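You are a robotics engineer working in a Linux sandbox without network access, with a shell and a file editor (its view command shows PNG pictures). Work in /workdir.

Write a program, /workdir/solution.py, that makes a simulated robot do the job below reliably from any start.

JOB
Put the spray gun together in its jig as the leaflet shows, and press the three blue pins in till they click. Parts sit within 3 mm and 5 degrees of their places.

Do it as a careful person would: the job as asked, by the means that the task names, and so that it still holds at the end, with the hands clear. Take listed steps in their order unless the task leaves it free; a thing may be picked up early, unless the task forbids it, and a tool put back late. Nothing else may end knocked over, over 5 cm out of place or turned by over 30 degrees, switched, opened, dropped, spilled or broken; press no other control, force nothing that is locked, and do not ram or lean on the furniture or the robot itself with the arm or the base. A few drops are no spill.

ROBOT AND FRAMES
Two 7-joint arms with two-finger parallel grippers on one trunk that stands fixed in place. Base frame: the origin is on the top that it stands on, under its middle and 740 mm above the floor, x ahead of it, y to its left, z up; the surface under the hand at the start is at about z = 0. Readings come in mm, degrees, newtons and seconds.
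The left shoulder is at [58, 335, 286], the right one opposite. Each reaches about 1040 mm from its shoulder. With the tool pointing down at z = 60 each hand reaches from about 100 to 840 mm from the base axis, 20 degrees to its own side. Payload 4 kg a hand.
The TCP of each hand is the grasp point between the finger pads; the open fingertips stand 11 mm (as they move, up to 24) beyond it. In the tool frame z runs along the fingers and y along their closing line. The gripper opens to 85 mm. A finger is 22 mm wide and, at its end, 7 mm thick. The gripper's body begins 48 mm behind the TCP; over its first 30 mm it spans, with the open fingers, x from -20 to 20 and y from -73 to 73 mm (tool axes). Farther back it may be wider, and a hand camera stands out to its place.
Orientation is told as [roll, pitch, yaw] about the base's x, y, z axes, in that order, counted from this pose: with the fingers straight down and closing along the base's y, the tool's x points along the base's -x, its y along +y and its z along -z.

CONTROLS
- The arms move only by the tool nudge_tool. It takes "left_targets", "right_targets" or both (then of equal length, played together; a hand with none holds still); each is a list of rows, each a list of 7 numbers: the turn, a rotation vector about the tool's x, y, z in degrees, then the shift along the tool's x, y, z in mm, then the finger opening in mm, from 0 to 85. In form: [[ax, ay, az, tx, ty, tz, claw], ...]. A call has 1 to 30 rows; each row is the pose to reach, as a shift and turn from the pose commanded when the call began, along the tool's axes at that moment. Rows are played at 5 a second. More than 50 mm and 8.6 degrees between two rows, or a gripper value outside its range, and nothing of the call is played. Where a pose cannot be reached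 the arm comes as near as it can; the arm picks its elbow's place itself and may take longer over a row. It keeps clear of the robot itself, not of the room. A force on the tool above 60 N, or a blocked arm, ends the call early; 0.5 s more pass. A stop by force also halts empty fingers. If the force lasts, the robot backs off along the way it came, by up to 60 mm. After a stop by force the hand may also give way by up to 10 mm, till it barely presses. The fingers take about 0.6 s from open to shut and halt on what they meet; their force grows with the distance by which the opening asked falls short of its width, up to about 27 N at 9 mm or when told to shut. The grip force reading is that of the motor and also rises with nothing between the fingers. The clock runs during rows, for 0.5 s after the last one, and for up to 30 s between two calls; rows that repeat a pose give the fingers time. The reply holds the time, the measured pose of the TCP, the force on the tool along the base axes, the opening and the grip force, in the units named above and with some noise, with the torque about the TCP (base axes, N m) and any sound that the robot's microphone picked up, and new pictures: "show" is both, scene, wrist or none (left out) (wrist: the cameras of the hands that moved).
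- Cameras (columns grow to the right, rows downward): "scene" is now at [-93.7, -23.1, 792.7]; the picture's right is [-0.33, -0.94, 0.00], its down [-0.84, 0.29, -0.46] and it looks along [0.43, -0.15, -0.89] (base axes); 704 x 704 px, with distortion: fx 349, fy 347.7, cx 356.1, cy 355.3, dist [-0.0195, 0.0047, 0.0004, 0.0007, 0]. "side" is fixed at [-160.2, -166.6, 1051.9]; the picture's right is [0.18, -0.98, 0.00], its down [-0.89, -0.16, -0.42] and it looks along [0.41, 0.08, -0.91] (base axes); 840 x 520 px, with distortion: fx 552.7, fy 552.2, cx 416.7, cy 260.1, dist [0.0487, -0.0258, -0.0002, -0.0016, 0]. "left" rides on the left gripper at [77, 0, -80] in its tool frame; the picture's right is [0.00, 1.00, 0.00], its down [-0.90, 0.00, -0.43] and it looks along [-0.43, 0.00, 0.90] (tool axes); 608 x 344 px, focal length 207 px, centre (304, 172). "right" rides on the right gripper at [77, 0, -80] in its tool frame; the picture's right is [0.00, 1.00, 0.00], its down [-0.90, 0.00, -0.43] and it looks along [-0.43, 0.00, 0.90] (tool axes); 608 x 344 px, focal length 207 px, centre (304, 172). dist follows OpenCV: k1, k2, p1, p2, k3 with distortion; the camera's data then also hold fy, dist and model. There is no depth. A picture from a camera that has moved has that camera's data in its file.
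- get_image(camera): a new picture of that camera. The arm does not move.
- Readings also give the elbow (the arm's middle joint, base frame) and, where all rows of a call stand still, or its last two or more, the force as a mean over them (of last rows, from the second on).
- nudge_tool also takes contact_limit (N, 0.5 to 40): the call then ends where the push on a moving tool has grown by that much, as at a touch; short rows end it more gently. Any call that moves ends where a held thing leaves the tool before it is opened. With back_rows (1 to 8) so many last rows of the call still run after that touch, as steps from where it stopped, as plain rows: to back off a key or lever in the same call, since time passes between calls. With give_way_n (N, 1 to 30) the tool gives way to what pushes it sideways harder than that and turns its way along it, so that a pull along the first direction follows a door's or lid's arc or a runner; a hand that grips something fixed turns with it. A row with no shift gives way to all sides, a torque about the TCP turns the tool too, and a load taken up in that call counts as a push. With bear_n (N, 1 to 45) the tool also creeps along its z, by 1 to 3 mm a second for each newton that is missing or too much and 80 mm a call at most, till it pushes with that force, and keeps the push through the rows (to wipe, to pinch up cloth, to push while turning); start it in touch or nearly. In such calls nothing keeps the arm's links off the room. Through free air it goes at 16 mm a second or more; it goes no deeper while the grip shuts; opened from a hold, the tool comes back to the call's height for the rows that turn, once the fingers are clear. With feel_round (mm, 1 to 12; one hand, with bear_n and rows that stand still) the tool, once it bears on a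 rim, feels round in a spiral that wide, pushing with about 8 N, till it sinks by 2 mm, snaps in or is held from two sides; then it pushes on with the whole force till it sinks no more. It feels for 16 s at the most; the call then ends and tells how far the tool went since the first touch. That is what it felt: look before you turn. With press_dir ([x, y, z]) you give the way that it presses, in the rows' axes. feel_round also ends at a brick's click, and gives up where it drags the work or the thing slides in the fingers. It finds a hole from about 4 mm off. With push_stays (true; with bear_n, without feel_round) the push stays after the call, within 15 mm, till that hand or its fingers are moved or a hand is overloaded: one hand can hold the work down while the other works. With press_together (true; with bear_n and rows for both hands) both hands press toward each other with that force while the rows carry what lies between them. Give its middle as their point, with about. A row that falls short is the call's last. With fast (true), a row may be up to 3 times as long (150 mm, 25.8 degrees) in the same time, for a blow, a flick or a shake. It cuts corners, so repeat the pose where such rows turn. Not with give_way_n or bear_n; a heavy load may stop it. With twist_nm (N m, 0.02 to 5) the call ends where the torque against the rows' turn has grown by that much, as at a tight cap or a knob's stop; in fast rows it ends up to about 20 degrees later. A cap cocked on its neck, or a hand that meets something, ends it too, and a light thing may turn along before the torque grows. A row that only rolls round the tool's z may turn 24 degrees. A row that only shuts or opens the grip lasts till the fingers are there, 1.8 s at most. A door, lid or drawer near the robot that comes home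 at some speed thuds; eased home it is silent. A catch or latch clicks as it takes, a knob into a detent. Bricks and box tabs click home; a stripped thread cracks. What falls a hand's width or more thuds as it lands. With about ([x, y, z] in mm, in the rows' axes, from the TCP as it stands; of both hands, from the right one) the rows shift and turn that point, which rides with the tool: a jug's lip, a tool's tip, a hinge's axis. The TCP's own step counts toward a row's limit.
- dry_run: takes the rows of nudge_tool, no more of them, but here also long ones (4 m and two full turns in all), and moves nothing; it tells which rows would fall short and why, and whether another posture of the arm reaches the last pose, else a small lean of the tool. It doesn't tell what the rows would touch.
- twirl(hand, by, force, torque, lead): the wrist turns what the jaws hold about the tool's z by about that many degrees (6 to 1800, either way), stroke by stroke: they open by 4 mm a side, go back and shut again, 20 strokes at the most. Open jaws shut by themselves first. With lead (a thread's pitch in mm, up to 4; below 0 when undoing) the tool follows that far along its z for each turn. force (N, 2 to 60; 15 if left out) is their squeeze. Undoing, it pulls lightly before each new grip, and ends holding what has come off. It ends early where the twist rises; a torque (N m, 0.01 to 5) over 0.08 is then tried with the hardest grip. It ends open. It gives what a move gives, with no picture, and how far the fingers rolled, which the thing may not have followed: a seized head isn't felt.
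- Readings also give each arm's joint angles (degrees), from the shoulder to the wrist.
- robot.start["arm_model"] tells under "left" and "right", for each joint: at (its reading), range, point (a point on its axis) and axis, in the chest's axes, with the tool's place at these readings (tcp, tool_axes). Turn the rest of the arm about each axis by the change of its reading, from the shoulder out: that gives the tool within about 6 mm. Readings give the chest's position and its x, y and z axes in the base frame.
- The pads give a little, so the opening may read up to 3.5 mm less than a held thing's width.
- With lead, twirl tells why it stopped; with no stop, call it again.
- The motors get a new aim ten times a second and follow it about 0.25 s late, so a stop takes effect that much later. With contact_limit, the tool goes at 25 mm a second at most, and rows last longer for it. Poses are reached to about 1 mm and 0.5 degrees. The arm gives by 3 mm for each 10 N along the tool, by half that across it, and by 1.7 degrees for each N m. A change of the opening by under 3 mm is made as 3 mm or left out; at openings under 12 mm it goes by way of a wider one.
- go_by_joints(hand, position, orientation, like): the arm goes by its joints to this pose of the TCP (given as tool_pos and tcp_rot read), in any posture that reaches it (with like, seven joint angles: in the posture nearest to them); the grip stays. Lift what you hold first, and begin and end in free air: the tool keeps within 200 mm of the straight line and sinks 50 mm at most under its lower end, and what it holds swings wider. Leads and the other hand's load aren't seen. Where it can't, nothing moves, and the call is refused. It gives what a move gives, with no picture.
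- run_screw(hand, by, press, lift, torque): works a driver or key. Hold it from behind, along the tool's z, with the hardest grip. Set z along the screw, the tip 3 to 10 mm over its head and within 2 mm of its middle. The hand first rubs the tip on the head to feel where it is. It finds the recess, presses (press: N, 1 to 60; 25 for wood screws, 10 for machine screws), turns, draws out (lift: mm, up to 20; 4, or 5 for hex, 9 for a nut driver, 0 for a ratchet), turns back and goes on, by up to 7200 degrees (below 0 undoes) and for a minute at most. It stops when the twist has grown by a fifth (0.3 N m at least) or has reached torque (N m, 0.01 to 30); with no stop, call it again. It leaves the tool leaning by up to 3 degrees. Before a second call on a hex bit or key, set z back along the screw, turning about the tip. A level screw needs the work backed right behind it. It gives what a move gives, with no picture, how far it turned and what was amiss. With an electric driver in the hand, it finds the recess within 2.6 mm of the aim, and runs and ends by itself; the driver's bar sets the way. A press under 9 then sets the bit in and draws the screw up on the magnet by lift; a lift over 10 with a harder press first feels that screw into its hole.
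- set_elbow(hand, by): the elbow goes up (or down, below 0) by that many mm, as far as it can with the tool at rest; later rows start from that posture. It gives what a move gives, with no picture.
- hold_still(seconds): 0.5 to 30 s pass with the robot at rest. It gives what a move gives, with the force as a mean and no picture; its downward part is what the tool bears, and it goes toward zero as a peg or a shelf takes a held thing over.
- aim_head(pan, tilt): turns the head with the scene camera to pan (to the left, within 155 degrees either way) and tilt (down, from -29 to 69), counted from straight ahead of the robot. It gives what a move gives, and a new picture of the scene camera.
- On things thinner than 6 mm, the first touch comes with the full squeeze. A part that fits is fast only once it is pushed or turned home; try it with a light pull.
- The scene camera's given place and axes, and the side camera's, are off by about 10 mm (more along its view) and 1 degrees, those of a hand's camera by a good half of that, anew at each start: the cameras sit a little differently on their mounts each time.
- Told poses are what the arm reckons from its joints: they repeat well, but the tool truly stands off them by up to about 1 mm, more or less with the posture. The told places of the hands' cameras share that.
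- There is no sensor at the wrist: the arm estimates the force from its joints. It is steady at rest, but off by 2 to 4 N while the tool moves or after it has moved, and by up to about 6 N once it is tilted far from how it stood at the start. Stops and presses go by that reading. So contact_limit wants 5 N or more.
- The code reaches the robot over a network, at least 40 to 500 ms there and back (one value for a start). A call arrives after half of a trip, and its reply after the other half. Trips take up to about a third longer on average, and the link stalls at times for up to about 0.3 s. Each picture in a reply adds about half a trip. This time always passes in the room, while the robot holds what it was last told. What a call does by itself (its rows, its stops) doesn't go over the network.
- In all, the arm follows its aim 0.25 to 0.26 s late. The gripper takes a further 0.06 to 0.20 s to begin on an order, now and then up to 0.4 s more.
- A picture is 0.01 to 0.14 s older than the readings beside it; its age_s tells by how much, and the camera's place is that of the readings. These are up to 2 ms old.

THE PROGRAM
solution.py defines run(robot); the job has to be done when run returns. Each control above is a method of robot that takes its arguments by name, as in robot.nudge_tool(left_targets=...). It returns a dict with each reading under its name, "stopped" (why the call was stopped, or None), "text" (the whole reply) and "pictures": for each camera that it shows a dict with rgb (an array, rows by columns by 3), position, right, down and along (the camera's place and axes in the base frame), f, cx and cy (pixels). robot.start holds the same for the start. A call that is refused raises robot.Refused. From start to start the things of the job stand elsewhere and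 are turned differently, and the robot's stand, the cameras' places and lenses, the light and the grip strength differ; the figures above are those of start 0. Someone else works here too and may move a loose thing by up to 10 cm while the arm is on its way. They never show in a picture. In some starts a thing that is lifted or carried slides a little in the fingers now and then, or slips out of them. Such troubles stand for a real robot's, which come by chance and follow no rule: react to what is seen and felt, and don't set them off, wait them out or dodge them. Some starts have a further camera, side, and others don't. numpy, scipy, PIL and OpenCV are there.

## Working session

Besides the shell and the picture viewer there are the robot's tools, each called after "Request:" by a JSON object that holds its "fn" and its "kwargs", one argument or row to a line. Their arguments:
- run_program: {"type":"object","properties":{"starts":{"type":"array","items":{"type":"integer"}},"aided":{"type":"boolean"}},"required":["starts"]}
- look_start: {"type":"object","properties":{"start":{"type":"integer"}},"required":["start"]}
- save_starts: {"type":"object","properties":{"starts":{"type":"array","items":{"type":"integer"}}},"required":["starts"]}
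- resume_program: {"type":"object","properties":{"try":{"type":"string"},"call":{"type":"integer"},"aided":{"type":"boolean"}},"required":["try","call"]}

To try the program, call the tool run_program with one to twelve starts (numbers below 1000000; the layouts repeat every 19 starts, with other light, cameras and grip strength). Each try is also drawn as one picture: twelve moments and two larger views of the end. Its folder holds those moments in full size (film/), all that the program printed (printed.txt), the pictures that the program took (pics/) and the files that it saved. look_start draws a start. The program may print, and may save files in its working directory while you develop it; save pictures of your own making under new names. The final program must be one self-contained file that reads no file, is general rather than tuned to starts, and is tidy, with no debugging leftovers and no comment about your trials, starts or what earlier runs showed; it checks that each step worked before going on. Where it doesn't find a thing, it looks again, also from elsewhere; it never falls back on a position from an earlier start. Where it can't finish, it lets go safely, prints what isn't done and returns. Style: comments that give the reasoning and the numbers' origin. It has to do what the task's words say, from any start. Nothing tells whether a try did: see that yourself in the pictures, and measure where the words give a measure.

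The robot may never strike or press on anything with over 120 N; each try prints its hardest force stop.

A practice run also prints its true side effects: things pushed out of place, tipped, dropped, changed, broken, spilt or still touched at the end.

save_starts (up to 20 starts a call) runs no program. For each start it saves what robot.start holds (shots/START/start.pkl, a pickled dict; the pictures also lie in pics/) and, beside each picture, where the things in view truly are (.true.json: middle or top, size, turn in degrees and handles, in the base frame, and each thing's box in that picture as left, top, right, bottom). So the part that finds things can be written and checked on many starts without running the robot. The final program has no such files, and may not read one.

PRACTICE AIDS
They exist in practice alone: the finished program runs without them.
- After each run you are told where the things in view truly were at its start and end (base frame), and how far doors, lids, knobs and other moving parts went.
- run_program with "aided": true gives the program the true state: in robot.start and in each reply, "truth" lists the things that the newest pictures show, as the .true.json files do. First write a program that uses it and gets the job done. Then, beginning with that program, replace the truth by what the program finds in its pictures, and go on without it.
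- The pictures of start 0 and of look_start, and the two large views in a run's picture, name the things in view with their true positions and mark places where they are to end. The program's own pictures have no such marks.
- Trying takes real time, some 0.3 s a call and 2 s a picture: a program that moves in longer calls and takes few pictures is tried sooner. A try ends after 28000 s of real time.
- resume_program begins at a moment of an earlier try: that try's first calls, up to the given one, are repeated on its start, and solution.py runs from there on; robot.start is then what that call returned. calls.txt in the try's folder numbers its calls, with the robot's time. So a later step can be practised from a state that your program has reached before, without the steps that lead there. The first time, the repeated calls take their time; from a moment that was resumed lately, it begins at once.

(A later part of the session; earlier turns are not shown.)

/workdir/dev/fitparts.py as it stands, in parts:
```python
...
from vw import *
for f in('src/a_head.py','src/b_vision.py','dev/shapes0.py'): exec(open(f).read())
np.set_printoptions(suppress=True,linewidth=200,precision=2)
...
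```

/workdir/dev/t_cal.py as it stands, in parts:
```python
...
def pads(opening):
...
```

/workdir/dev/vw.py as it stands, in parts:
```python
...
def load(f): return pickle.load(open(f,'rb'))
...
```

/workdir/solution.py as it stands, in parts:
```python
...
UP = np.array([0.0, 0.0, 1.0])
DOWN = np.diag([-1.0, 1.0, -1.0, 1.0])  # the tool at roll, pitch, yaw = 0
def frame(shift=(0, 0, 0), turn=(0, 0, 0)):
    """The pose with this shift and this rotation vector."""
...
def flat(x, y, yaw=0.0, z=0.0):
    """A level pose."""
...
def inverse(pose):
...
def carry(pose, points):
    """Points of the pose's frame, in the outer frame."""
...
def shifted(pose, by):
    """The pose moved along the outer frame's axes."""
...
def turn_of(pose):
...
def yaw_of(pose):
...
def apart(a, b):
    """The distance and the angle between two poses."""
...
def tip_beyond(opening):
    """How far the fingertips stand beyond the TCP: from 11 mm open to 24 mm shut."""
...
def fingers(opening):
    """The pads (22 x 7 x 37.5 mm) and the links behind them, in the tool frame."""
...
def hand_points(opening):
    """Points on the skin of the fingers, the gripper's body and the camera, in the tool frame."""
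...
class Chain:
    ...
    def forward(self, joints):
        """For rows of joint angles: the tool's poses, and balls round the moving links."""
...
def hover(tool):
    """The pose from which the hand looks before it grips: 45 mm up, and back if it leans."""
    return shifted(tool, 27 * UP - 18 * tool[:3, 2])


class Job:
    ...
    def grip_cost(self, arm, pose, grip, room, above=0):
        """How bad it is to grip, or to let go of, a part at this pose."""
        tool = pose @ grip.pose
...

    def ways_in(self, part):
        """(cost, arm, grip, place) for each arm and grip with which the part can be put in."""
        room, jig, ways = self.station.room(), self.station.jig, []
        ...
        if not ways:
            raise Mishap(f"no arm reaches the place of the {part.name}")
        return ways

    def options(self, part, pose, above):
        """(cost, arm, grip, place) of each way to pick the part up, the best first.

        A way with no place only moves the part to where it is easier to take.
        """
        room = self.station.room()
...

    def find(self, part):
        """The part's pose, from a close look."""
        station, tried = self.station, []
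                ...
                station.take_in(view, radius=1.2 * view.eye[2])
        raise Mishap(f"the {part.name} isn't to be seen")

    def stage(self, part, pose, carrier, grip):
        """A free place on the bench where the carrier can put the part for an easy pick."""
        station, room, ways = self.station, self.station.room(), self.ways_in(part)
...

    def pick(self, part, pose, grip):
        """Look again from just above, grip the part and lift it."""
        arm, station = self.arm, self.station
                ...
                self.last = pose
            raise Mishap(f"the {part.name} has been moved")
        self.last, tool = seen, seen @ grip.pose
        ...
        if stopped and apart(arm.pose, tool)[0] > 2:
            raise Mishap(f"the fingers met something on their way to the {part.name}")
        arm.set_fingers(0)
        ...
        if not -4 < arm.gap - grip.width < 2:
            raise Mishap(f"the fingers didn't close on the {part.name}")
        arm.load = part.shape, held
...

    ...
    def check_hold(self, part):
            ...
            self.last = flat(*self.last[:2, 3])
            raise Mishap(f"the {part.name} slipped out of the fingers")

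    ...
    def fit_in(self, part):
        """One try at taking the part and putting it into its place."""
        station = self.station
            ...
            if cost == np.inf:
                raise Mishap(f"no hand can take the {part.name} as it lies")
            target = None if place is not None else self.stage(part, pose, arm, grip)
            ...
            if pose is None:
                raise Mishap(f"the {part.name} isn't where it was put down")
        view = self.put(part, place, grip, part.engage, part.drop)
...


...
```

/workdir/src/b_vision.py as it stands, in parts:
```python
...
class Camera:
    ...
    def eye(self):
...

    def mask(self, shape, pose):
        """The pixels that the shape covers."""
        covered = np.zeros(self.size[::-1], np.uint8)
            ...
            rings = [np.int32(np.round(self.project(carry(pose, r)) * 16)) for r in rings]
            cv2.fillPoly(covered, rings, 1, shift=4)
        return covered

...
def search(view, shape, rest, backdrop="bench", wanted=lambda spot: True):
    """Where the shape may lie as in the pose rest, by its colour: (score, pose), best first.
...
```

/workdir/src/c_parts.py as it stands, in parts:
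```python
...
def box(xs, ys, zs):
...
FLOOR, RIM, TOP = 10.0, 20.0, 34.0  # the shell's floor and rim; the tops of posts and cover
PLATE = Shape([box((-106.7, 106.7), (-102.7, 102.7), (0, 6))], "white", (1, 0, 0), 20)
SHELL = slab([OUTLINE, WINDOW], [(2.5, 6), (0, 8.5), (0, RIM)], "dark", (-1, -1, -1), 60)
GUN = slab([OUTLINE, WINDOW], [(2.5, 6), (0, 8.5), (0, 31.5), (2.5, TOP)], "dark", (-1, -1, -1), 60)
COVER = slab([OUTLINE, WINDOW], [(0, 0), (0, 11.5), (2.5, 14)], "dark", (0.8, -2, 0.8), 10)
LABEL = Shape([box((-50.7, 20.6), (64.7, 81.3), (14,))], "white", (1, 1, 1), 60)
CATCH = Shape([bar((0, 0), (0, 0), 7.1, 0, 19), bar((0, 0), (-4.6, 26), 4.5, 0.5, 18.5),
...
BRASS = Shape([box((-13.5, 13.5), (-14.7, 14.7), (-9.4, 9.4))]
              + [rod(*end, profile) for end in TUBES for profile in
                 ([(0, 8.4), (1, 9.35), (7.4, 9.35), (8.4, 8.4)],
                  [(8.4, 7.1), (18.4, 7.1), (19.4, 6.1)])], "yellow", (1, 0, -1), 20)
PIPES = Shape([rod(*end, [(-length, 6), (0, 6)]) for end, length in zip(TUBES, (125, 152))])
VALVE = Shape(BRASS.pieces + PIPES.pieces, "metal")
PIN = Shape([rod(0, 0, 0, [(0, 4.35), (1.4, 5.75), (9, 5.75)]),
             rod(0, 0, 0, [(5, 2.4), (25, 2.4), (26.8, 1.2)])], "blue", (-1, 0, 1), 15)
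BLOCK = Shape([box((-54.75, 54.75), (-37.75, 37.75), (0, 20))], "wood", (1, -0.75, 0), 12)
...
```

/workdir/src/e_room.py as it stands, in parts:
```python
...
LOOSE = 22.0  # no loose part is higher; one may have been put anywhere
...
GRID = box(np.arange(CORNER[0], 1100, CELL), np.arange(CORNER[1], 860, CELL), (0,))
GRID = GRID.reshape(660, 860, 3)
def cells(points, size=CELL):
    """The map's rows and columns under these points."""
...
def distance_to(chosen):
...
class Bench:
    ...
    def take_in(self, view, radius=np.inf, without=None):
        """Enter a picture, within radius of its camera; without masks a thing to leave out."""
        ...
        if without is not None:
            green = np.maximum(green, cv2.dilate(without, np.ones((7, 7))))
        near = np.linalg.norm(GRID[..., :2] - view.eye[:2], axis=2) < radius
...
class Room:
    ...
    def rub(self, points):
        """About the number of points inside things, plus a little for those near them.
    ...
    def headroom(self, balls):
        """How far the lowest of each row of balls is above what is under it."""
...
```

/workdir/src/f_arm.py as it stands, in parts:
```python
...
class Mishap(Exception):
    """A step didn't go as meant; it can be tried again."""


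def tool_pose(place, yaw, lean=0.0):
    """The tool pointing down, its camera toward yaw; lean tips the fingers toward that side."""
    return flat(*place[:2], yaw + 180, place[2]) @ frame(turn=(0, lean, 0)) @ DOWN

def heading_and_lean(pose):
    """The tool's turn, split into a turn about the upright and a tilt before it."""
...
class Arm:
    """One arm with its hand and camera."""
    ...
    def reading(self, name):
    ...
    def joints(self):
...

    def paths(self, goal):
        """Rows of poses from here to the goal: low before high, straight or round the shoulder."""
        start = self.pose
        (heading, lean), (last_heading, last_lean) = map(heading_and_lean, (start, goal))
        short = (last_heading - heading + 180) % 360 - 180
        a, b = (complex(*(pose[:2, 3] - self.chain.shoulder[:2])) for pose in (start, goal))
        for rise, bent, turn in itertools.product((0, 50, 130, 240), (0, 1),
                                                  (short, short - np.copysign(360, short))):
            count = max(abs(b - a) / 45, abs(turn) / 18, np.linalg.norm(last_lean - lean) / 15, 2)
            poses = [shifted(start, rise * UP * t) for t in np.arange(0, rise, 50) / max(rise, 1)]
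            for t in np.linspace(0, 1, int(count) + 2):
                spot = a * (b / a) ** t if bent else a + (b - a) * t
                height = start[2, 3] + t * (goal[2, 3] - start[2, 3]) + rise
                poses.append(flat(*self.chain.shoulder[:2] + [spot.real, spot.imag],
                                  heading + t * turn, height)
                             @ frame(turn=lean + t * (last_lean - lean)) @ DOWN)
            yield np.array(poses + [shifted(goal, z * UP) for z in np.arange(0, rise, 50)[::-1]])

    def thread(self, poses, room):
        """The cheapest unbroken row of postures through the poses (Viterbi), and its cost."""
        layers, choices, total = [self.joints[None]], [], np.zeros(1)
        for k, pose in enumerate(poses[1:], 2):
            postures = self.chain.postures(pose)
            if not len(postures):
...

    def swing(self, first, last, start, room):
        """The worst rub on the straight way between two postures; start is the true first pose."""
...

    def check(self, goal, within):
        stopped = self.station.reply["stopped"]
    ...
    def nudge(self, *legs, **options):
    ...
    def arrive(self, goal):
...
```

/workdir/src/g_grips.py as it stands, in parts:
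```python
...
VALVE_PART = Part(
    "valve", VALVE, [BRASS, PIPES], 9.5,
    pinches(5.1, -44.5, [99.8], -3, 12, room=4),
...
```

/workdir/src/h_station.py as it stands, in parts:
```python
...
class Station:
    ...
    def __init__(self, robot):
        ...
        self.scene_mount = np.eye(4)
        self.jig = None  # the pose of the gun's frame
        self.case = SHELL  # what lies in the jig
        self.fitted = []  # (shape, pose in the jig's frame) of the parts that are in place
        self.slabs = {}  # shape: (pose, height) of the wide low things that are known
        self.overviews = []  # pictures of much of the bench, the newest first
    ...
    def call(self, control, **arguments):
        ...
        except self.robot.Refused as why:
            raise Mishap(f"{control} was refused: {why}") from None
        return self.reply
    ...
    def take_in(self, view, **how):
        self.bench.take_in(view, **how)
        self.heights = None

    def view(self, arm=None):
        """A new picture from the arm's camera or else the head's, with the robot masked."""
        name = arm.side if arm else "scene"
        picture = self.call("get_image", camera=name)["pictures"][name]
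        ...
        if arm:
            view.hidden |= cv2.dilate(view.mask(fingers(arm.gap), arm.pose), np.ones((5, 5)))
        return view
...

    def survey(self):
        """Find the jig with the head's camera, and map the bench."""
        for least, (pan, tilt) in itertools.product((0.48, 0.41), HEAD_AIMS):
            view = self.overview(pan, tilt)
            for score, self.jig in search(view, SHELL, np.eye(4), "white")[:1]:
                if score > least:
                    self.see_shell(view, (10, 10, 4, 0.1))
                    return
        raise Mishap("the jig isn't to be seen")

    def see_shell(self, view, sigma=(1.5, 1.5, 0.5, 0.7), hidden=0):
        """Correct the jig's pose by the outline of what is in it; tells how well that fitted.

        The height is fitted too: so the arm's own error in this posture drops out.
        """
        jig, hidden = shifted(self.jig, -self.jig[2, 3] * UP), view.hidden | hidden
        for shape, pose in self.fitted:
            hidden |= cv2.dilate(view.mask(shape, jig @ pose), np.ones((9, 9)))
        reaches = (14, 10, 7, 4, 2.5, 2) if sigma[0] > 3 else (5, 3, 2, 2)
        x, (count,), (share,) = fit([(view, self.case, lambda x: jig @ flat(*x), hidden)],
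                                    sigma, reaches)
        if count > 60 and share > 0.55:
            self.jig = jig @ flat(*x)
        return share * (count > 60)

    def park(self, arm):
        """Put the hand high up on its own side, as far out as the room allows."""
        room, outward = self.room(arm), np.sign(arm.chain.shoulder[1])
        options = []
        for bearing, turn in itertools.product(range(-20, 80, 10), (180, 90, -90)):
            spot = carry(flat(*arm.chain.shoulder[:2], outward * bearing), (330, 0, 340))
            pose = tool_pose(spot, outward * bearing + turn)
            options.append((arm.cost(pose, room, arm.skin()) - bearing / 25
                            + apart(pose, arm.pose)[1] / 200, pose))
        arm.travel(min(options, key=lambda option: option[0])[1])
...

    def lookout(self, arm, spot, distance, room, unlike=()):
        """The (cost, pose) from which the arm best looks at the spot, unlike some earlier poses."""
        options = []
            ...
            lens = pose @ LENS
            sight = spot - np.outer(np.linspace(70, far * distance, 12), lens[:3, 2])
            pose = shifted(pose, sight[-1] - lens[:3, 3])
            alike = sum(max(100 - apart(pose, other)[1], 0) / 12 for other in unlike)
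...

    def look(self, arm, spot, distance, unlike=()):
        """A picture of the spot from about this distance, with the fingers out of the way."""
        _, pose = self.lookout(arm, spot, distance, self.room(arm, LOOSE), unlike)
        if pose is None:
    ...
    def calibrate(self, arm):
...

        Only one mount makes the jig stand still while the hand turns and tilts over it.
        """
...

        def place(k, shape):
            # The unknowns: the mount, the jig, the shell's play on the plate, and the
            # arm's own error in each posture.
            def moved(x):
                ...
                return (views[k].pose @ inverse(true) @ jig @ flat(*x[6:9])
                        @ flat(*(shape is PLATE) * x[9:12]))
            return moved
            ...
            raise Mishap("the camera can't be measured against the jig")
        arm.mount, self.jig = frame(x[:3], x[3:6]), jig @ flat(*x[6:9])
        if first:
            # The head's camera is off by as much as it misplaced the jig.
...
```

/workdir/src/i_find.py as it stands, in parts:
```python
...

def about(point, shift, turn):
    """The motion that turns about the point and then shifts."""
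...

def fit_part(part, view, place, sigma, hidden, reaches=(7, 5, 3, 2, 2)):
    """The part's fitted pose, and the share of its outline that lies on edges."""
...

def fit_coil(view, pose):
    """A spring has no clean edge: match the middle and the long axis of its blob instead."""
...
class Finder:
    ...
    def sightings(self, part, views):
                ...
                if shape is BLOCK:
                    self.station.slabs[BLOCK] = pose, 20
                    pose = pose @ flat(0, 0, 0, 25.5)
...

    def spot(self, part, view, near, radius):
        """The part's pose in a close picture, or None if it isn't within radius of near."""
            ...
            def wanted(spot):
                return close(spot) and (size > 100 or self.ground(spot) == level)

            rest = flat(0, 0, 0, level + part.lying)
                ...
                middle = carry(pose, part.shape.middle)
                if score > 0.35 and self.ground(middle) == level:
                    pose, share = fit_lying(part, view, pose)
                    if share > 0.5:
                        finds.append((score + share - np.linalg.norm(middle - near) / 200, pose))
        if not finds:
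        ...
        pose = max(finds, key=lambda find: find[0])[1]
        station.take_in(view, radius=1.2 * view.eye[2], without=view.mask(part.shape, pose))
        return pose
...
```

```bash
cd /workdir; python3 - <<'E'
def sub(f,*pairs):
    s=open('src/'+f).read()
    for a,b in zip(pairs[::2],pairs[1::2]):
        assert s.count(a)==1,(f,a,s.count(a)); s=s.replace(a,b)
    open('src/'+f,'w').write(s)
def between(f,a,b):
    s=open('src/'+f).read(); i=s.index(a); return s[i:s.index(b,i)] if b else s[i:]
sub('c_parts.py','[(2.5, 6), (0, 8.5), (0, RIM)]','[(1, 6), (0, 7), (0, RIM)]',
 '[(2.5, 6), (0, 8.5), (0, 31.5), (2.5, TOP)]','[(1, 6), (0, 7), (0, 33), (1, TOP)]',
 '[(0, 0), (0, 11.5), (2.5, 14)]','[(0, 0), (0, 13), (1, 14)]',
 'box((-50.7, 20.6), (64.7, 81.3), (14,))','box((-50.4, 20.4), (64.0, 80.6), (14,))')
sub('b_vision.py','''    def mask(self, shape, pose):
        """The pixels that the shape covers."""''','''    def mask(self, shape, pose, margin=0):
        """The pixels that the shape covers, and those within margin pixels of them."""''',
'''            cv2.fillPoly(covered, rings, 1, shift=4)
        return covered''','''            cv2.fillPoly(covered, rings, 1, shift=4)
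        return cv2.dilate(covered, np.ones((2 * margin + 1,) * 2)) if margin else covered''')
sub('e_room.py','green = np.maximum(green, cv2.dilate(without, np.ones((7, 7))))','green = np.maximum(green, without)')
sub('g_grips.py','"valve", VALVE, [BRASS, PIPES], 9.5','"valve", VALVE, [BRASS], 9.5')
sub('f_arm.py',between('f_arm.py','    def paths(self, goal):','    def thread('),'''    def paths(self, goal):
        """Rows of poses from here to the goal, the low and straight ones first.

        The others bend round the shoulder, or away from what stands behind the jig.
        """
        start, jig = self.pose, self.station.jig
        (heading, lean), (last_heading, last_lean) = map(heading_and_lean, (start, goal))
        short = (last_heading - heading + 180) % 360 - 180
        a, b = (complex(*(pose[:2, 3] - self.chain.shoulder[:2])) for pose in (start, goal))
        ways = [lambda t: a + (b - a) * t, lambda t: a * (b / a) ** t,
                lambda t: a + (b - a) * t - 90 * np.sqrt(4 * t * (1 - t)) * complex(*jig[:2, 1])]
        for rise, way, turn in itertools.product((0, 50, 130, 240), ways,
                                                 (short, short - np.copysign(360, short))):
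            count = max(abs(b - a) / 45, abs(turn) / 18, np.linalg.norm(last_lean - lean) / 15, 2)
            poses = [shifted(start, rise * UP * t) for t in np.arange(0, rise, 50) / max(rise, 1)]
            for t in np.linspace(0, 1, int(count) + 2):
                height = start[2, 3] + t * (goal[2, 3] - start[2, 3]) + rise
                poses.append(flat(*self.chain.shoulder[:2] + [way(t).real, way(t).imag],
                                  heading + t * turn, height)
                             @ frame(turn=lean + t * (last_lean - lean)) @ DOWN)
            yield np.array(poses + [shifted(goal, z * UP) for z in np.arange(0, rise, 50)[::-1]])

''',between('f_arm.py','    def swing(','    def check('),'''    def swing(self, posture, room, rubs):
        """Whether the straight way to the posture is as free as a planned one with these rubs."""
        first = self.joints
        shares = np.linspace(0, 1, 4 + int(np.abs(posture - first).max() / 5))[:, None]
        poses, balls = self.chain.forward(first + shares * (posture - first))
        poses[:, :3, 3] += (1 - shares) * (self.pose[:3, 3] - poses[0, :3, 3])
        places = poses[:, :3, 3]
        ends = places[[0, -1], 2]
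        # go_by_joints would make a detour of its own for a wide or a deep swing, and a
        # load is kept low so that it can't fall far.
        stray = np.linalg.norm(places - places[0] - shares * (places[-1] - places[0]), axis=1)
        if (stray.max() > 130 or places[:, 2].min() < ends.min() - 25
                or (self.load and places[:, 2].max() > ends.max() + 25)
                or room.headroom(balls[1:, 3:]).min() < -15):
            return False
        skin = self.skin()
        own = np.array([room.rub(carry(pose, skin)) for pose in poses])
        return own.max() < rubs.max() + 0.1 and own.mean() < rubs.mean() + 0.03

    def hop(self, pose, posture):
        """One move by the joints; tells whether the robot took the order."""
        turn = Rotation.from_matrix((pose @ DOWN)[:3, :3])
        try:
            self.station.call("go_by_joints", hand=self.side, position=pose[:3, 3].tolist(),
                              orientation=turn.as_euler("xyz", degrees=True).tolist(),
                              like=posture.tolist())
        except Refusal:
            return False
        self.arrive(pose)
        self.check(pose, 8)
        return True

    def travel(self, goal):
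        """Go through free air to the goal, in as few joint moves as keep clear of the room."""
        room, skin, routes = self.station.room(self, LOOSE), self.skin(), []
        for order, poses in enumerate(self.paths(goal)):
            rubs = np.array([room.rub(carry(pose, skin)) for pose in poses])
            extra = rubs.max() - max(rubs[0], rubs[-1]) + rubs[1:-1].mean()
            postures, cost = self.thread(poses, room) if extra < 3 + rubs[0] else (None, np.inf)
            if cost < np.inf:
                routes.append((cost + 40 * extra + 0.5 * order, poses, postures, rubs))
                if cost < 25 and extra < 0.05:
                    break
        if not routes:
            raise Mishap("the arm finds no free way")
        _, poses, postures, rubs = min(routes, key=lambda route: route[0])
        here = 0
        while here < len(poses) - 1:
            for k in range(len(poses) - 1, here, -1):
                if ((k == here + 1 or self.swing(postures[k], room, rubs[here:k + 1]))
                        and self.hop(poses[k], postures[k])):
                    break
            else:
                self.glide(poses[k])
            here = k

''','''    """A step didn't go as meant; it can be tried again."""
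''','''    """A step didn't go as meant; it can be tried again."""


class Refusal(Mishap):
    """The robot didn't take an order."""
''')
sub('h_station.py','raise Mishap(f"{control} was refused','raise Refusal(f"{control} was refused',
'''        self.jig = None  # the pose of the gun's frame
''','''        self.plate = None  # the pose of the jig's plate, which is bolted down
        self.jig = None  # that of the gun's frame on it, as the last picture showed it
''',
'''        self.fitted = []  # (shape, pose in the jig's frame) of the parts that are in place
''','''        self.fitted = {}  # name: (shape, pose in the jig's frame) of the parts that are in place
''',
'''        self.bench.take_in(view, **how)
        self.heights = None
''','''        self.bench.take_in(view, **how)
        self.heights = None

    def note_slab(self, shape, pose, height):
        self.slabs[shape], self.heights = (pose, height), None
''',
'view.hidden |= cv2.dilate(view.mask(fingers(arm.gap), arm.pose), np.ones((5, 5)))','view.hidden |= view.mask(fingers(arm.gap), arm.pose, 2)',
between('h_station.py','    def survey(self):','    def park('),'''    def survey(self):
        """Find the jig with the head's camera, and map the bench."""
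        for least, (pan, tilt) in itertools.product((0.48, 0.41), HEAD_AIMS):
            if self.search_jig(self.overview(pan, tilt), least):
                return
        raise Mishap("the jig isn't to be seen")

    def search_jig(self, view, least, wanted=lambda spot: True):
        """Look for the dark shell on its white plate; tells whether it scored well enough."""
        for score, pose in search(view, SHELL, np.eye(4), "white", wanted)[:1]:
            if score > least:
                x, _, _ = fit([(view, SHELL, lambda x: pose @ flat(*x), view.hidden)],
                              (8, 8, 4), (14, 10, 7, 4, 2.5, 2))
                self.jig = pose @ flat(*x)
                return True
        return False

    def see_jig(self, view, hidden=0):
        """Correct the jig's pose by a close picture, so that the arm's own error drops out.

        That error, up to 1 mm, shifts the plate and the shell alike; the shell has another
        1 mm of play.  The search for edges is short, for a shadow's edge may lie close by.
        """
        hidden = view.hidden | hidden
        for shape, pose in self.fitted.values():
            hidden |= view.mask(shape, self.jig @ pose, 4)
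        x, counts, shares = fit(
            [(view, PLATE, lambda x: self.plate @ flat(*x[:4]), hidden | view.mask(self.case, self.plate, 2)),
             (view, self.case, lambda x: self.plate @ flat(*x[:4]) @ flat(*x[4:]), hidden)],
            (1.5, 1.5, 0.7, 0.7, 0.5, 0.5, 0.3, 0.5), (4, 2.5, 2, 1.5))
        if np.dot(counts, shares) > max(60, sum(counts) / 2):
            self.jig = self.plate @ flat(*x[:4]) @ flat(*x[4:7])

''',
'''    def lookout(self, arm, spot, distance, room, unlike=()):
        """The (cost, pose) from which the arm best looks at the spot, unlike some earlier poses."""''',
'''    def lookout(self, arm, spot, distance, room, unlike=(), aside=0):
        """The (cost, pose) from which the arm best looks at the spot, unlike some earlier poses.

        The spot is to show aside mm to the right of the picture's middle.
        """''',
'''            sight = spot - np.outer(np.linspace(70, far * distance, 12), lens[:3, 2])
''','''            sight = spot - np.outer(np.linspace(70 / distance, far, 12),
                                    lens[:3, :3] @ (aside, 0, distance))
''',
'def look(self, arm, spot, distance, unlike=()):','def look(self, arm, spot, distance, **how):',
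'self.room(arm, LOOSE), unlike)','self.room(arm, LOOSE), **how)',
between('h_station.py','        Only one mount makes','        def place(k, shape):'),'''        Only one mount makes the jig stand still while the hand turns, tilts and shifts over it.
        """
        told, poses, views = self.jig, [], []
        first = self.plate is None
        for distance, aside in ((260, 0), (200, 90), (190, -90), (200, 0)):
            views.append(self.look(arm, self.jig[:3, 3], distance, unlike=poses, aside=aside))
            poses.append(arm.pose)
            if first and len(views) == 1:
                self.search_jig(views[0], 0.4, lambda spot: self.jig_distance(spot) < 0)
        jig = shifted(self.jig, -self.jig[2, 3] * UP)

''',
'''            # The unknowns: the mount, the jig, the shell's play on the plate, and the
''','''            # The unknowns: the mount, the plate, the shell's play on the plate, and the
''',
'@ flat(*(shape is PLATE) * x[9:12]))','@ flat(*(shape is not PLATE) * x[9:12]))',
'''        arm.mount, self.jig = frame(x[:3], x[3:6]), jig @ flat(*x[6:9])
''','''        arm.mount, self.plate = frame(x[:3], x[3:6]), jig @ flat(*x[6:9])
        self.jig = self.plate @ flat(*x[9:12])
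''')
sub('i_find.py',between('i_find.py','def fit_part(','def fit_coil('),'''def fit_part(part, view, place, sigma, hidden):
    """The part's fitted pose, and the share of its outline that lies on edges."""
    if part is VALVE_PART:  # its pipes mirror the bench, so that only the brass has clean edges
        hidden = hidden | view.mask(PIPES, place(np.zeros(len(sigma))), 1)
    x, counts, shares = fit([(view, shape, place, hidden) for shape in part.edges], sigma,
                            (10,) * (part is VALVE_PART) + (7, 5, 3, 2, 2))
    return place(x), np.dot(counts, shares) / max(sum(counts), 20)


''','self.station.slabs[BLOCK] = pose, 20','self.station.note_slab(BLOCK, pose, 20)',
'                    station.slabs[BLOCK] = pose, 20','                    station.note_slab(BLOCK, pose, 20)',
'''                return close(spot) and (size > 100 or self.ground(spot) == level)
''','''                return close(spot) and (size > 100 or self.ground(spot) == level) and not any(
                    shape is PIN and np.linalg.norm((spot - (station.jig @ place)[:3, 3])[:2]) < 14
                    for shape, place in station.fitted.values())
''',
'if score > 0.35 and self.ground(middle) == level:','if score > 0.3 and wanted(middle):',
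'if share > 0.5:\n                        finds','if share > SURE:\n                        finds',
'without=view.mask(part.shape, pose))','without=view.mask(part.shape, pose, 3))',
'def about(point','''SURE = 0.45  # a true fit has over half of its outline on edges, a false one under a quarter


def about(point''')
E
cat > src/j_job.py <<'E'


# ----------------------------------------------------------------------------
# The job.
# ----------------------------------------------------------------------------

TOUCH = 8  # N; the force reading itself strays by up to 4 N on the move
CARRY = TOP + 14  # the height of a load's underside on its way
TRIES = 7  # for each step


def hover(tool):
    """The pose from which the hand looks before it grips: 45 mm up, and back if it leans."""
    return shifted(tool, 27 * UP - 18 * tool[:3, 2])


class Job:
    def __init__(self, station):
        self.station, self.finder = station, Finder(station)
        self.arm = station.arms[0]
        self.grip = None  # the one in use
        self.last = None  # where the part of this step was last known to be
        self.setbacks = collections.Counter()  # (arm, id of a grip): how often it has failed

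    # Choosing.

    def take_over(self, arm):
        self.arm = arm
        self.station.use(arm)

    def change_cost(self, arm):
        return 0 if arm is self.arm else 3 + 2 * (arm.mount is None)

    def grip_cost(self, arm, pose, grip, room, above=0):
        """How bad it is to grip, or to let go of, a part at this pose."""
        tool = pose @ grip.pose
        cost = arm.cost(tool, room, hand_points(round(grip.opening)), above)
        if cost < np.inf:
            cost += arm.cost(hover(tool), room, hand_points(85), above) / 2
        return cost + 2 * self.setbacks[arm, id(grip)]

    def ways_in(self, part):
        """(cost, arm, grip, place) for each arm and grip with which the part can be put in."""
        room, jig, ways = self.station.room(), self.station.jig, []
        for arm, grip in itertools.product(self.station.arms, part.grips):
            costs = [self.grip_cost(arm, jig @ place, grip, room, TOP + 9) for place in part.places]
            if min(costs) < np.inf:
                ways.append((min(costs) + grip.cost, arm, grip, part.places[np.argmin(costs)]))
        if not ways:
            raise Mishap(f"no arm reaches the place of the {part.name}")
        return ways

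    def options(self, part, pose, above):
        """(cost, arm, grip, place) of each way to pick the part up, the best first.

        A way with no place only moves the part to where it is easier to take.
        """
        room = self.station.room()
        if self.station.jig_distance(carry(pose, part.shape.middle)) < 10:
            above = max(above, TOP + 9)  # the map knows the jig only as a block
        ways = self.ways_in(part) + [(14 + grip.cost, arm, grip, None) for arm in self.station.arms
                                     for grip in part.ferry]
        return sorted(((cost + self.change_cost(arm) + self.grip_cost(arm, pose, grip, room, above),
                        arm, grip, place) for cost, arm, grip, place in ways), key=lambda way: way[0])

    def stage(self, part, pose, carrier, grip):
        """A free place on the bench where the carrier can put the part for an easy pick."""
        station, room, ways = self.station, self.station.room(), self.ways_in(part)
        free = distance_to(~station.bench.bare | (room.close > 0))
        spots = GRID[::20, ::20][free[::20, ::20] > 25]
        goal = (carry(pose, part.shape.middle) + station.jig[:3, 3]) / 2
        appeal = np.minimum(free[cells(spots)], 90) / 8 - np.linalg.norm(spots - goal, axis=1) / 40
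        best, count = (np.inf, None), 0
        for spot, yaw in itertools.product(spots[np.argsort(-appeal)], range(0, 360, 30)):
            target = flat(*spot[:2], yaw, part.lying) @ frame(-part.shape.middle * [1, 1, 0])
            if free[cells(carry(target, part.shape.corners))].min() < 20:
                continue
            count += 1
            if count > 500 or (count > 100 and best[0] < 6):
                break
            cost = self.grip_cost(carrier, target, grip, room) + apart(pose, target)[1] / 200
            if cost < best[0]:
                cost += min(way + 3 * (arm is not carrier) + self.grip_cost(arm, target, other, room)
                            for way, arm, other, _ in ways)
                if cost < best[0]:
                    best = cost, target
        if best[1] is None:
            raise Mishap(f"there is no free place for the {part.name}")
        return best[1]

    # Looking and taking.

    def find(self, part):
        """The part's pose, from a close look."""
        station, tried = self.station, []
        for guess in self.finder.guesses(part, self.last):
            spot = carry(guess, part.shape.middle)
            if any(np.linalg.norm((spot - other)[:2]) < 50 for other in tried):
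                continue
            tried.append(spot)
            cost, arm, _, _ = self.options(part, guess, 120)[0]
            distance = 150 + np.ptp(part.shape.corners, axis=0).max() / 2
            if cost == np.inf:
                cost, arm = min(((station.lookout(arm, spot, distance, station.room())[0]
                                  + self.change_cost(arm), arm) for arm in station.arms),
                                key=lambda option: option[0])
            if cost < np.inf:
                self.take_over(arm)
                view = station.look(arm, spot, distance)
                self.last = self.finder.spot(part, view, spot, 140)
                if self.last is not None:
                    return self.last
                station.take_in(view, radius=1.2 * view.eye[2])
        raise Mishap(f"the {part.name} isn't to be seen")

    def pick(self, part, pose):
        """Look again from just above, grip the part and lift it."""
        arm, grip, station = self.arm, self.grip, self.station
        arm.travel(hover(pose @ grip.pose))
        if arm.opening < 85:
            arm.set_fingers(85)
        view = station.view(arm)
        middle = carry(pose, part.shape.middle)
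        seen, share = fit_lying(part, view, pose)
        if share < SURE or apart(seen, pose)[0] > 4:
            self.last = self.finder.spot(part, view, middle, 140)
            if self.last is None:
                self.last = pose
            raise Mishap(f"the {part.name} has been moved")
        self.last, tool = seen, seen @ grip.pose
        stopped = arm.nudge((hover(tool), 85, 10), (hover(tool), grip.opening, 1),
                            (shifted(tool, 22 * UP), grip.opening, 5), (tool, grip.opening, 3),
                            contact_limit=TOUCH)
        if stopped and apart(arm.pose, tool)[0] > 2:
            raise Mishap(f"the fingers met something on their way to the {part.name}")
        arm.set_fingers(0)
        if not -4 < arm.gap - grip.width < 2:
            raise Mishap(f"the fingers didn't close on the {part.name}")
        # The closing fingers centre the part, and turn it till it lies along the pads.
        miss = inverse(arm.pose) @ tool
        arm.load = part.shape, frame(miss[:3, 3] * [1, 0, 1], turn_of(miss) * [0, 1, 0]) @ inverse(grip.pose)
        self.finder.forget(part, seen)
        self.lift(part)

    def lift(self, part):
        arm = self.arm
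        rise = CARRY - carry(arm.pose, arm.skin())[:, 2].min()
        arm.nudge((shifted(arm.aim, 6 * UP), 0, 3), (shifted(arm.aim, max(rise, 7) * UP), 0, 12))
        self.check_hold(part)

    def check_hold(self, part):
        if self.arm.gap < 3:
            raise Mishap(f"the {part.name} slipped out of the fingers")

    def see_load(self, part, view):
        """Measure how the part sits in the fingers; tells whether that worked.

        It can slide and turn only along the pads, and the valve can roll on its pipe.
        """
        arm = self.arm
        tool, held, pinch = arm.pose, arm.load[1], (tip_beyond(arm.gap) - 4) * UP
        pose, share = fit_part(part, view, lambda x: tool @ about(pinch, x[:3], x[3:]) @ held,
                               (1.0, 0.1, 0.5, 2 if part is VALVE_PART else 0.3, 3, 0.5), view.hidden)
        if share > SURE:
            arm.load = part.shape, inverse(tool) @ pose
        return share > SURE

    # Putting.

    def put(self, part, goal, engage, drop):
        """Carry the load to the pose that goal() gives, and let it go there."""
        arm, station = self.arm, self.station

        def tool(rise):
            return shifted(goal() @ inverse(arm.load[1]), rise * UP)

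        arm.travel(tool(max(CARRY - carry(tool(0), arm.skin())[:, 2].min(), engage + 8)))
        for _ in range(3):
            self.check_hold(part)
            view = station.view(arm)
            if part is not SPRING_PART:
                self.see_load(part, view)
            if station.jig_distance(arm.pose[:3, 3]) < 10:
                station.see_jig(view, view.mask(part.shape, arm.pose @ arm.load[1], 5))
            end = tool(drop - 0.3)
            stopped = arm.nudge((tool(engage + 3), 0, 5), (tool(max(engage - 6, drop + 2)), 0, 1.5),
                                (tool(drop + 1.5), 0, 3), (end, 0, 1), contact_limit=TOUCH)
            self.check_hold(part)
            if not stopped or arm.pose[2, 3] - end[2, 3] < 3:
                self.last = goal()
                return self.let_go()
            self.lift(part)
        raise Mishap(f"the {part.name} doesn't go down to its place")

    def let_go(self):
        """Open the fingers a little, leave upward and open them fully; gives the picture from there."""
        arm = self.arm
        arm.set_fingers(arm.gap + 6)
        arm.load = None
        arm.nudge((shifted(arm.aim, 26 * UP), arm.opening, 8), (hover(arm.aim), arm.opening, 12),
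                  (hover(arm.aim), 85, 1))
        return self.station.view(arm)

    def set_down(self, part, target):
        """Put the load on the bench; gives its pose there."""
        view = self.put(part, lambda: target, 3, 0.5)
        pose = self.finder.spot(part, view, carry(target, part.shape.middle), 60)
        if pose is None:
            raise Mishap(f"the {part.name} isn't where it was put down")
        self.last = pose
        return pose

    def fit_in(self, part):
        """One try at taking the part and putting it into its place."""
        station = self.station
        pose = self.find(part)
        for _ in range(3):
            cost, arm, self.grip, place = self.options(part, pose, 0)[0]
            if cost == np.inf:
                raise Mishap(f"no hand can take the {part.name} as it lies")
            target = None if place is not None else self.stage(part, pose, arm, self.grip)
            self.take_over(arm)
            self.pick(part, pose)
            if place is not None:
                view = self.put(part, lambda: station.jig @ place, part.engage, part.drop)
                return self.press(part, place) if part.shape is PIN else self.judge(part, place, view)
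            pose = self.set_down(part, target)
        raise Mishap(f"the {part.name} can't be brought into a good grip")

    def judge(self, part, place, view):
        """Check in the picture that the part sits well inside the 3 mm and 5 degrees allowed."""
        station = self.station
        station.fitted.pop(part.name, None)
        station.see_jig(view, view.mask(part.shape, station.jig @ place, 4))
        seen, share = fit_lying(part, view, station.jig @ place)
        miss = inverse(station.jig @ place) @ seen
        shift = np.linalg.norm(carry(miss, [(0, 0, 0), part.shape.middle]) - [(0, 0, 0), part.shape.middle], axis=1).max()
        if share < SURE or shift > 2.4 or abs(yaw_of(miss)) > 4:
            self.last = seen
            raise Mishap(f"the {part.name} doesn't sit right")
        if part is COVER_PART:
            station.case = GUN
        else:
            station.fitted[part.name] = part.shape, place

    def press(self, part, place):
        """Push a pin that stands in its hole home with the shut fingertips."""
        arm, station = self.arm, self.station
        head = (station.jig @ place)[:3, 3]
        room = station.room(arm)
        above = min((tool_pose(head + (tip_beyond(0) + 6) * UP, yaw) for yaw in range(0, 360, 20)),
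                    key=lambda pose: arm.cost(pose, room, hand_points(0)) + apart(pose, arm.pose)[1] / 100)
        arm.travel(shifted(above, 20 * UP))
        station.view(arm)
        arm.glide(above, 0)
        for limit in (8, 20, 35):
            arm.nudge((shifted(above, -31 * UP), 0, 1.5), contact_limit=limit)
            print(station.reply["text"][:300])
        arm.nudge((shifted(above, 15 * UP), 0, 8), (shifted(above, 15 * UP), 85, 1))
        station.view(arm)
        station.fitted[part.name] = PIN, shifted(place, -10 * UP)

    # Going on after a mishap.

    def recover(self, part):
        """Bring the hand into free air, empty, and note where the part may be."""
        arm = self.arm
        self.setbacks[arm, id(self.grip)] += 1
        self.grip, grip = None, self.grip
        if arm.load and arm.gap >= 3:
            self.set_down(part, self.stage(part, arm.pose @ arm.load[1], arm, grip))
            return
        if arm.load:  # a move ends where its load falls, so that lies about under the hand
            under = carry(arm.pose @ arm.load[1], part.shape.middle) * [1, 1, 0]
            self.last = frame(under - part.shape.middle * [1, 1, 0])
        if arm.load or arm.opening < 85:
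            self.let_go()

    def persist(self, step, part):
        """Try the step till it works."""
        for _ in range(TRIES):
            try:
                return step()
            except Mishap as why:
                print(f"Trying again: {why}.")
                trouble = why
            try:
                self.recover(part)
            except Mishap as why:
                print(f"Also {why}.")
        raise trouble

    def begin(self):
        station = self.station
        station.survey()
        self.take_over(min(station.arms, key=lambda arm: np.linalg.norm(
            arm.chain.shoulder - station.jig[:3, 3])))

    def step(self, part):
        self.persist(lambda: self.fit_in(part), part)
        self.last = None
E
python3 - <<'E'
s=open('/workdir/src/i_find.py').read()
s=s.replace('''    def spot(self, part, view, near, radius):''','''    def forget(self, part, pose):
        """The part has been taken from this pose, so the old pictures no longer count there."""
        for view in self.station.overviews:
            margin = 2 + int(12 * view.f[0] / np.linalg.norm(view.eye - pose[:3, 3]))  # 12 mm
            view.hidden |= view.mask(part.shape, pose, margin)

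    def spot(self, part, view, near, radius):''')
open('/workdir/src/i_find.py','w').write(s)
E
cat > dev/hooks.py <<'E'


# ---- development hooks ----
import pickle, time as _time, gzip as _gz, os as _os
np.set_printoptions(suppress=True, linewidth=220, precision=2)
_N = [0]; _S = []; _TRUE = {}
def P(pose): return f"({pose[0,3]:.1f},{pose[1,3]:.1f},{pose[2,3]:.1f}|{heading_and_lean(pose)[0]:.0f},{heading_and_lean(pose)[1][0]:.0f},{heading_and_lean(pose)[1][1]:.0f})"
def PP(pose): return f"({pose[0,3]:.1f},{pose[1,3]:.1f},{pose[2,3]:.1f}|{turn_of(pose).round(1)})"
def _name(x): return next((k for k, v in globals().items() if v is x), '?')
def _truth(r):
    seen = {}
    for t in r.get('truth') or []:
        seen.setdefault(t['name'], []).append((*t['centre'], t['yaw'], t.get('tilt', 0)))
    for name, now in seen.items():
        old = _TRUE.setdefault(name, list(now))
        many = name not in ('safety catch', 'trigger', 'trigger spring', 'gun valve', 'gun cover', 'gun shell', 'leaflet', 'parts block', 'pump manifold')
        for t in now:
            if not any(np.abs(np.subtract(t, o)).max() < 1.5 for o in old):
                if not many or name == 'push pin': print('      TRUTH', name, [int(a) for a in t])
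                if many: old.append(t)
                else: old[:] = [t]
_call = Station.call
def _logged(self, control, **a):
    if not _S: _S.append(self); _truth(self.reply)
    try: r = _call(self, control, **a)
    except Mishap as e: print('   REFUSED', control, np.round(a.get('position', 0)), np.round(a.get('like', 0)), e); raise
    _N[0] += 1
    side = a.get('hand') or next((k[:-8] for k in a if k.endswith('_targets')), None)
    if side:
        arm = next(x for x in self.arms if x.side == side)
        extra = f" q{arm.joints.round().astype(int).tolist()}".replace(', ', ',') if 'like' in a else f" gap {arm.gap:.1f} F{arm.reading('force').round(0).astype(int).tolist()}"
        snd = [f'{k}={v}' for k, v in r.items() if ('sound' in k or 'heard' in k) and v] + [l for l in r['text'].split('\n') if 'sound' in l.lower() or 'heard' in l.lower() or 'click' in l.lower()]
        print(f"  #{_N[0]} {r['time_s']:.0f}s {side[0]} {control[:2]} {P(arm.pose)}{extra}", (r['stopped'] or '')[:110], *snd)
    _truth(r)
    return r
Station.call = _logged
_view = Station.view
def _viewed(self, arm=None):
    v = _view(self, arm); v.number = _N[0]
    name = arm.side if arm else 'scene'
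    pickle.dump(dict(picture=self.reply['pictures'][name], pose=v.pose, gains=self.gains[name], hidden=v.hidden, tool=arm.pose if arm else None, gap=arm.gap if arm else None, load=arm.load[1] if arm and arm.load else None, jig=self.jig, plate=self.plate, mount=arm.mount if arm else None, truth=self.reply.get('truth')), open(f'v{_N[0]:03d}.pkl', 'wb'))
    return v
Station.view = _viewed
_fit = fit; _K = [0]
def fit(targets, sigma, *a, **k):
    x, n, s = _fit(targets, sigma, *a, **k)
    names = [_name(t[1]) for t in targets]
    print(f"    fit v{getattr(targets[0][0], 'number', 0)}", '+'.join(names[:2]), x[:12].round(1), *[f'{b:.2f}/{a}' for a, b in zip(n, s)])
    _K[0] += 1
    pickle.dump([(getattr(t[0], 'number', 0), nm, t[2](x)) for t, nm in zip(targets, names)], open(f'f{_K[0]:03d}.pkl', 'wb'))
    return x, n, s
_options = Job.options
def _opts(self, part, pose, above):
    r = _options(self, part, pose, above)
    print('    options', PP(pose), above, *[f"{a.side[0]}{'F' if p is None else 'D'}{[id(x) for x in part.grips + part.ferry].index(id(g))}:{c:.1f}" for c, a, g, p in r[:4]])
    return r
Job.options = _opts
_coil = fit_coil
def fit_coil(view, pose):
    p, s = _coil(view, pose); print(f"    coil v{view.number}", PP(p), round(float(s), 2)); _K[0] += 1
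    pickle.dump([(view.number, 'SPRING', p)], open(f'f{_K[0]:03d}.pkl', 'wb'))
    return p, s
_travel = Arm.travel
def _trav(self, goal):
    st = self.station
    pickle.dump(dict(side=self.side, goal=goal, jig=st.jig, reply={k: v for k, v in st.reply.items() if k not in ('pictures', 'text', 'truth')}, heights=np.float16(st.room() and st.heights), load=self.load and self.load[1], shape=self.load and _name(self.load[0])), _gz.open(f't{_N[0]:03d}.pkl.gz', 'wb', 1))
    return _travel(self, goal)
Arm.travel = _trav

class _Saver(pickle.Pickler):
    def persistent_id(self, x):
        if isinstance(x, (Shape, Part)) or (isinstance(x, type) and globals().get(x.__name__) is x): 
            if any(x is p for p in PARTS): return ('part', [p is x for p in PARTS].index(True))
            if _name(x) != '?': return ('name', _name(x))
        if _S and x is _S[0].robot: return ('robot', 0)
class _Loader(pickle.Unpickler):
    def persistent_load(self, k): return PARTS[k[1]] if k[0] == 'part' else globals()[k[1]] if k[0] == 'name' else self.robot
def checkpoint(job, index):
    for v in job.station.overviews: v.__dict__.pop('colours', None)
    with _gz.open(f'ck{index}.pkl.gz', 'wb', 1) as f: _Saver(f).dump((job, _N[0], _K[0]))
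    print(f'===== {PARTS[index].name}: checkpoint {index} at call {_N[0]}')
def restore(robot, path):
    L = _Loader(_gz.open(path)); L.robot = robot; job, _N[0], _K[0] = L.load(); _S.append(job.station)
    return job
_step = Job.step
def _stepped(self, part):
    checkpoint(self, [p is part for p in PARTS].index(True)); return _step(self, part)
Job.step = _stepped
E
cat > dev/x3.py <<'E'

def run(robot):
    job = Job(Station(robot)); t = _time.time()
    job.persist(job.begin, None); print('mount', PP(job.arm.mount), 'jig', PP(job.station.jig))
    try:
        for part in PARTS: job.step(part)
    except Mishap as e: print('GAVE UP', e)
    print('real', round(_time.time() - t))
E
python3 dev/build.py dev/hooks.py dev/x3.py; python3 -c "
import runpy; runpy.run_path('solution.py')"; python3 -m pyflakes solution.py 2>&1 | head
```

```text
python3.13: No module named pyflakes
```

```bash
cd /workdir/tmp; python3 - <<'E'
import runpy,pickle
g={'__name__':'solution'}; exec(compile(open('../solution.py').read(),'s','exec'),g)
class R: pass
r=R(); r.start=pickle.load(open('../shots/0/start.pkl','rb'))
j=g['Job'](g['Station'](r)); g['_S'].append(j.station); j.grip=g['PARTS'][0].grips[0]; j.station.slabs[g['BLOCK']]=1; j.arm.load=(g['PIN'],1)
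g['checkpoint'](j,0); k=g['restore'](r,'ck0.pkl.gz'); print(k.station.case is g['SHELL'], k.station.robot is r, type(k.grip))
E
cd ..; cat > dev/undef.py <<'E'
import ast,builtins,sys,symtable
src=open('/workdir/solution.py').read(); top=symtable.symtable(src,'s','exec'); G={s.get_name() for s in top.get_symbols() if s.is_assigned() or s.is_imported() or s.is_namespace()}; used=set()
def walk(t):
    for s in t.get_symbols():
        if s.is_global() and s.is_referenced():
            used.add(s.get_name())
            if s.get_name() not in G and not hasattr(builtins,s.get_name()): print('undefined',s.get_name(),'in',t.get_name())
        if t.get_type()=='function' and s.is_local() and s.is_assigned() and not s.is_referenced() and not s.is_parameter() and s.get_name()!='_' and not any(s.get_name() in c.get_identifiers() for c in t.get_children()): print('unused local',s.get_name(),t.get_name())
    for c in t.get_children(): walk(c)
walk(top); print('unused globals',sorted(G-used))
E
python3 dev/undef.py
```

```text
===== safety catch: checkpoint 0 at call 0
True True <class 'solution.Grip'>
unused local inset slab
unused local z slab
unused local j slab
unused local k slab
unused local rays balls_shape
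unused local radius forward
unused local x heading_and_lean
unused local y heading_and_lean
unused local skin swing
unused local skin travel
unused local back pinches
unused local place calibrate
unused local room ways_in
unused local jig ways_in
unused globals ['_os', 'hole', 'pin_pinch', 'restore', 'run']
```

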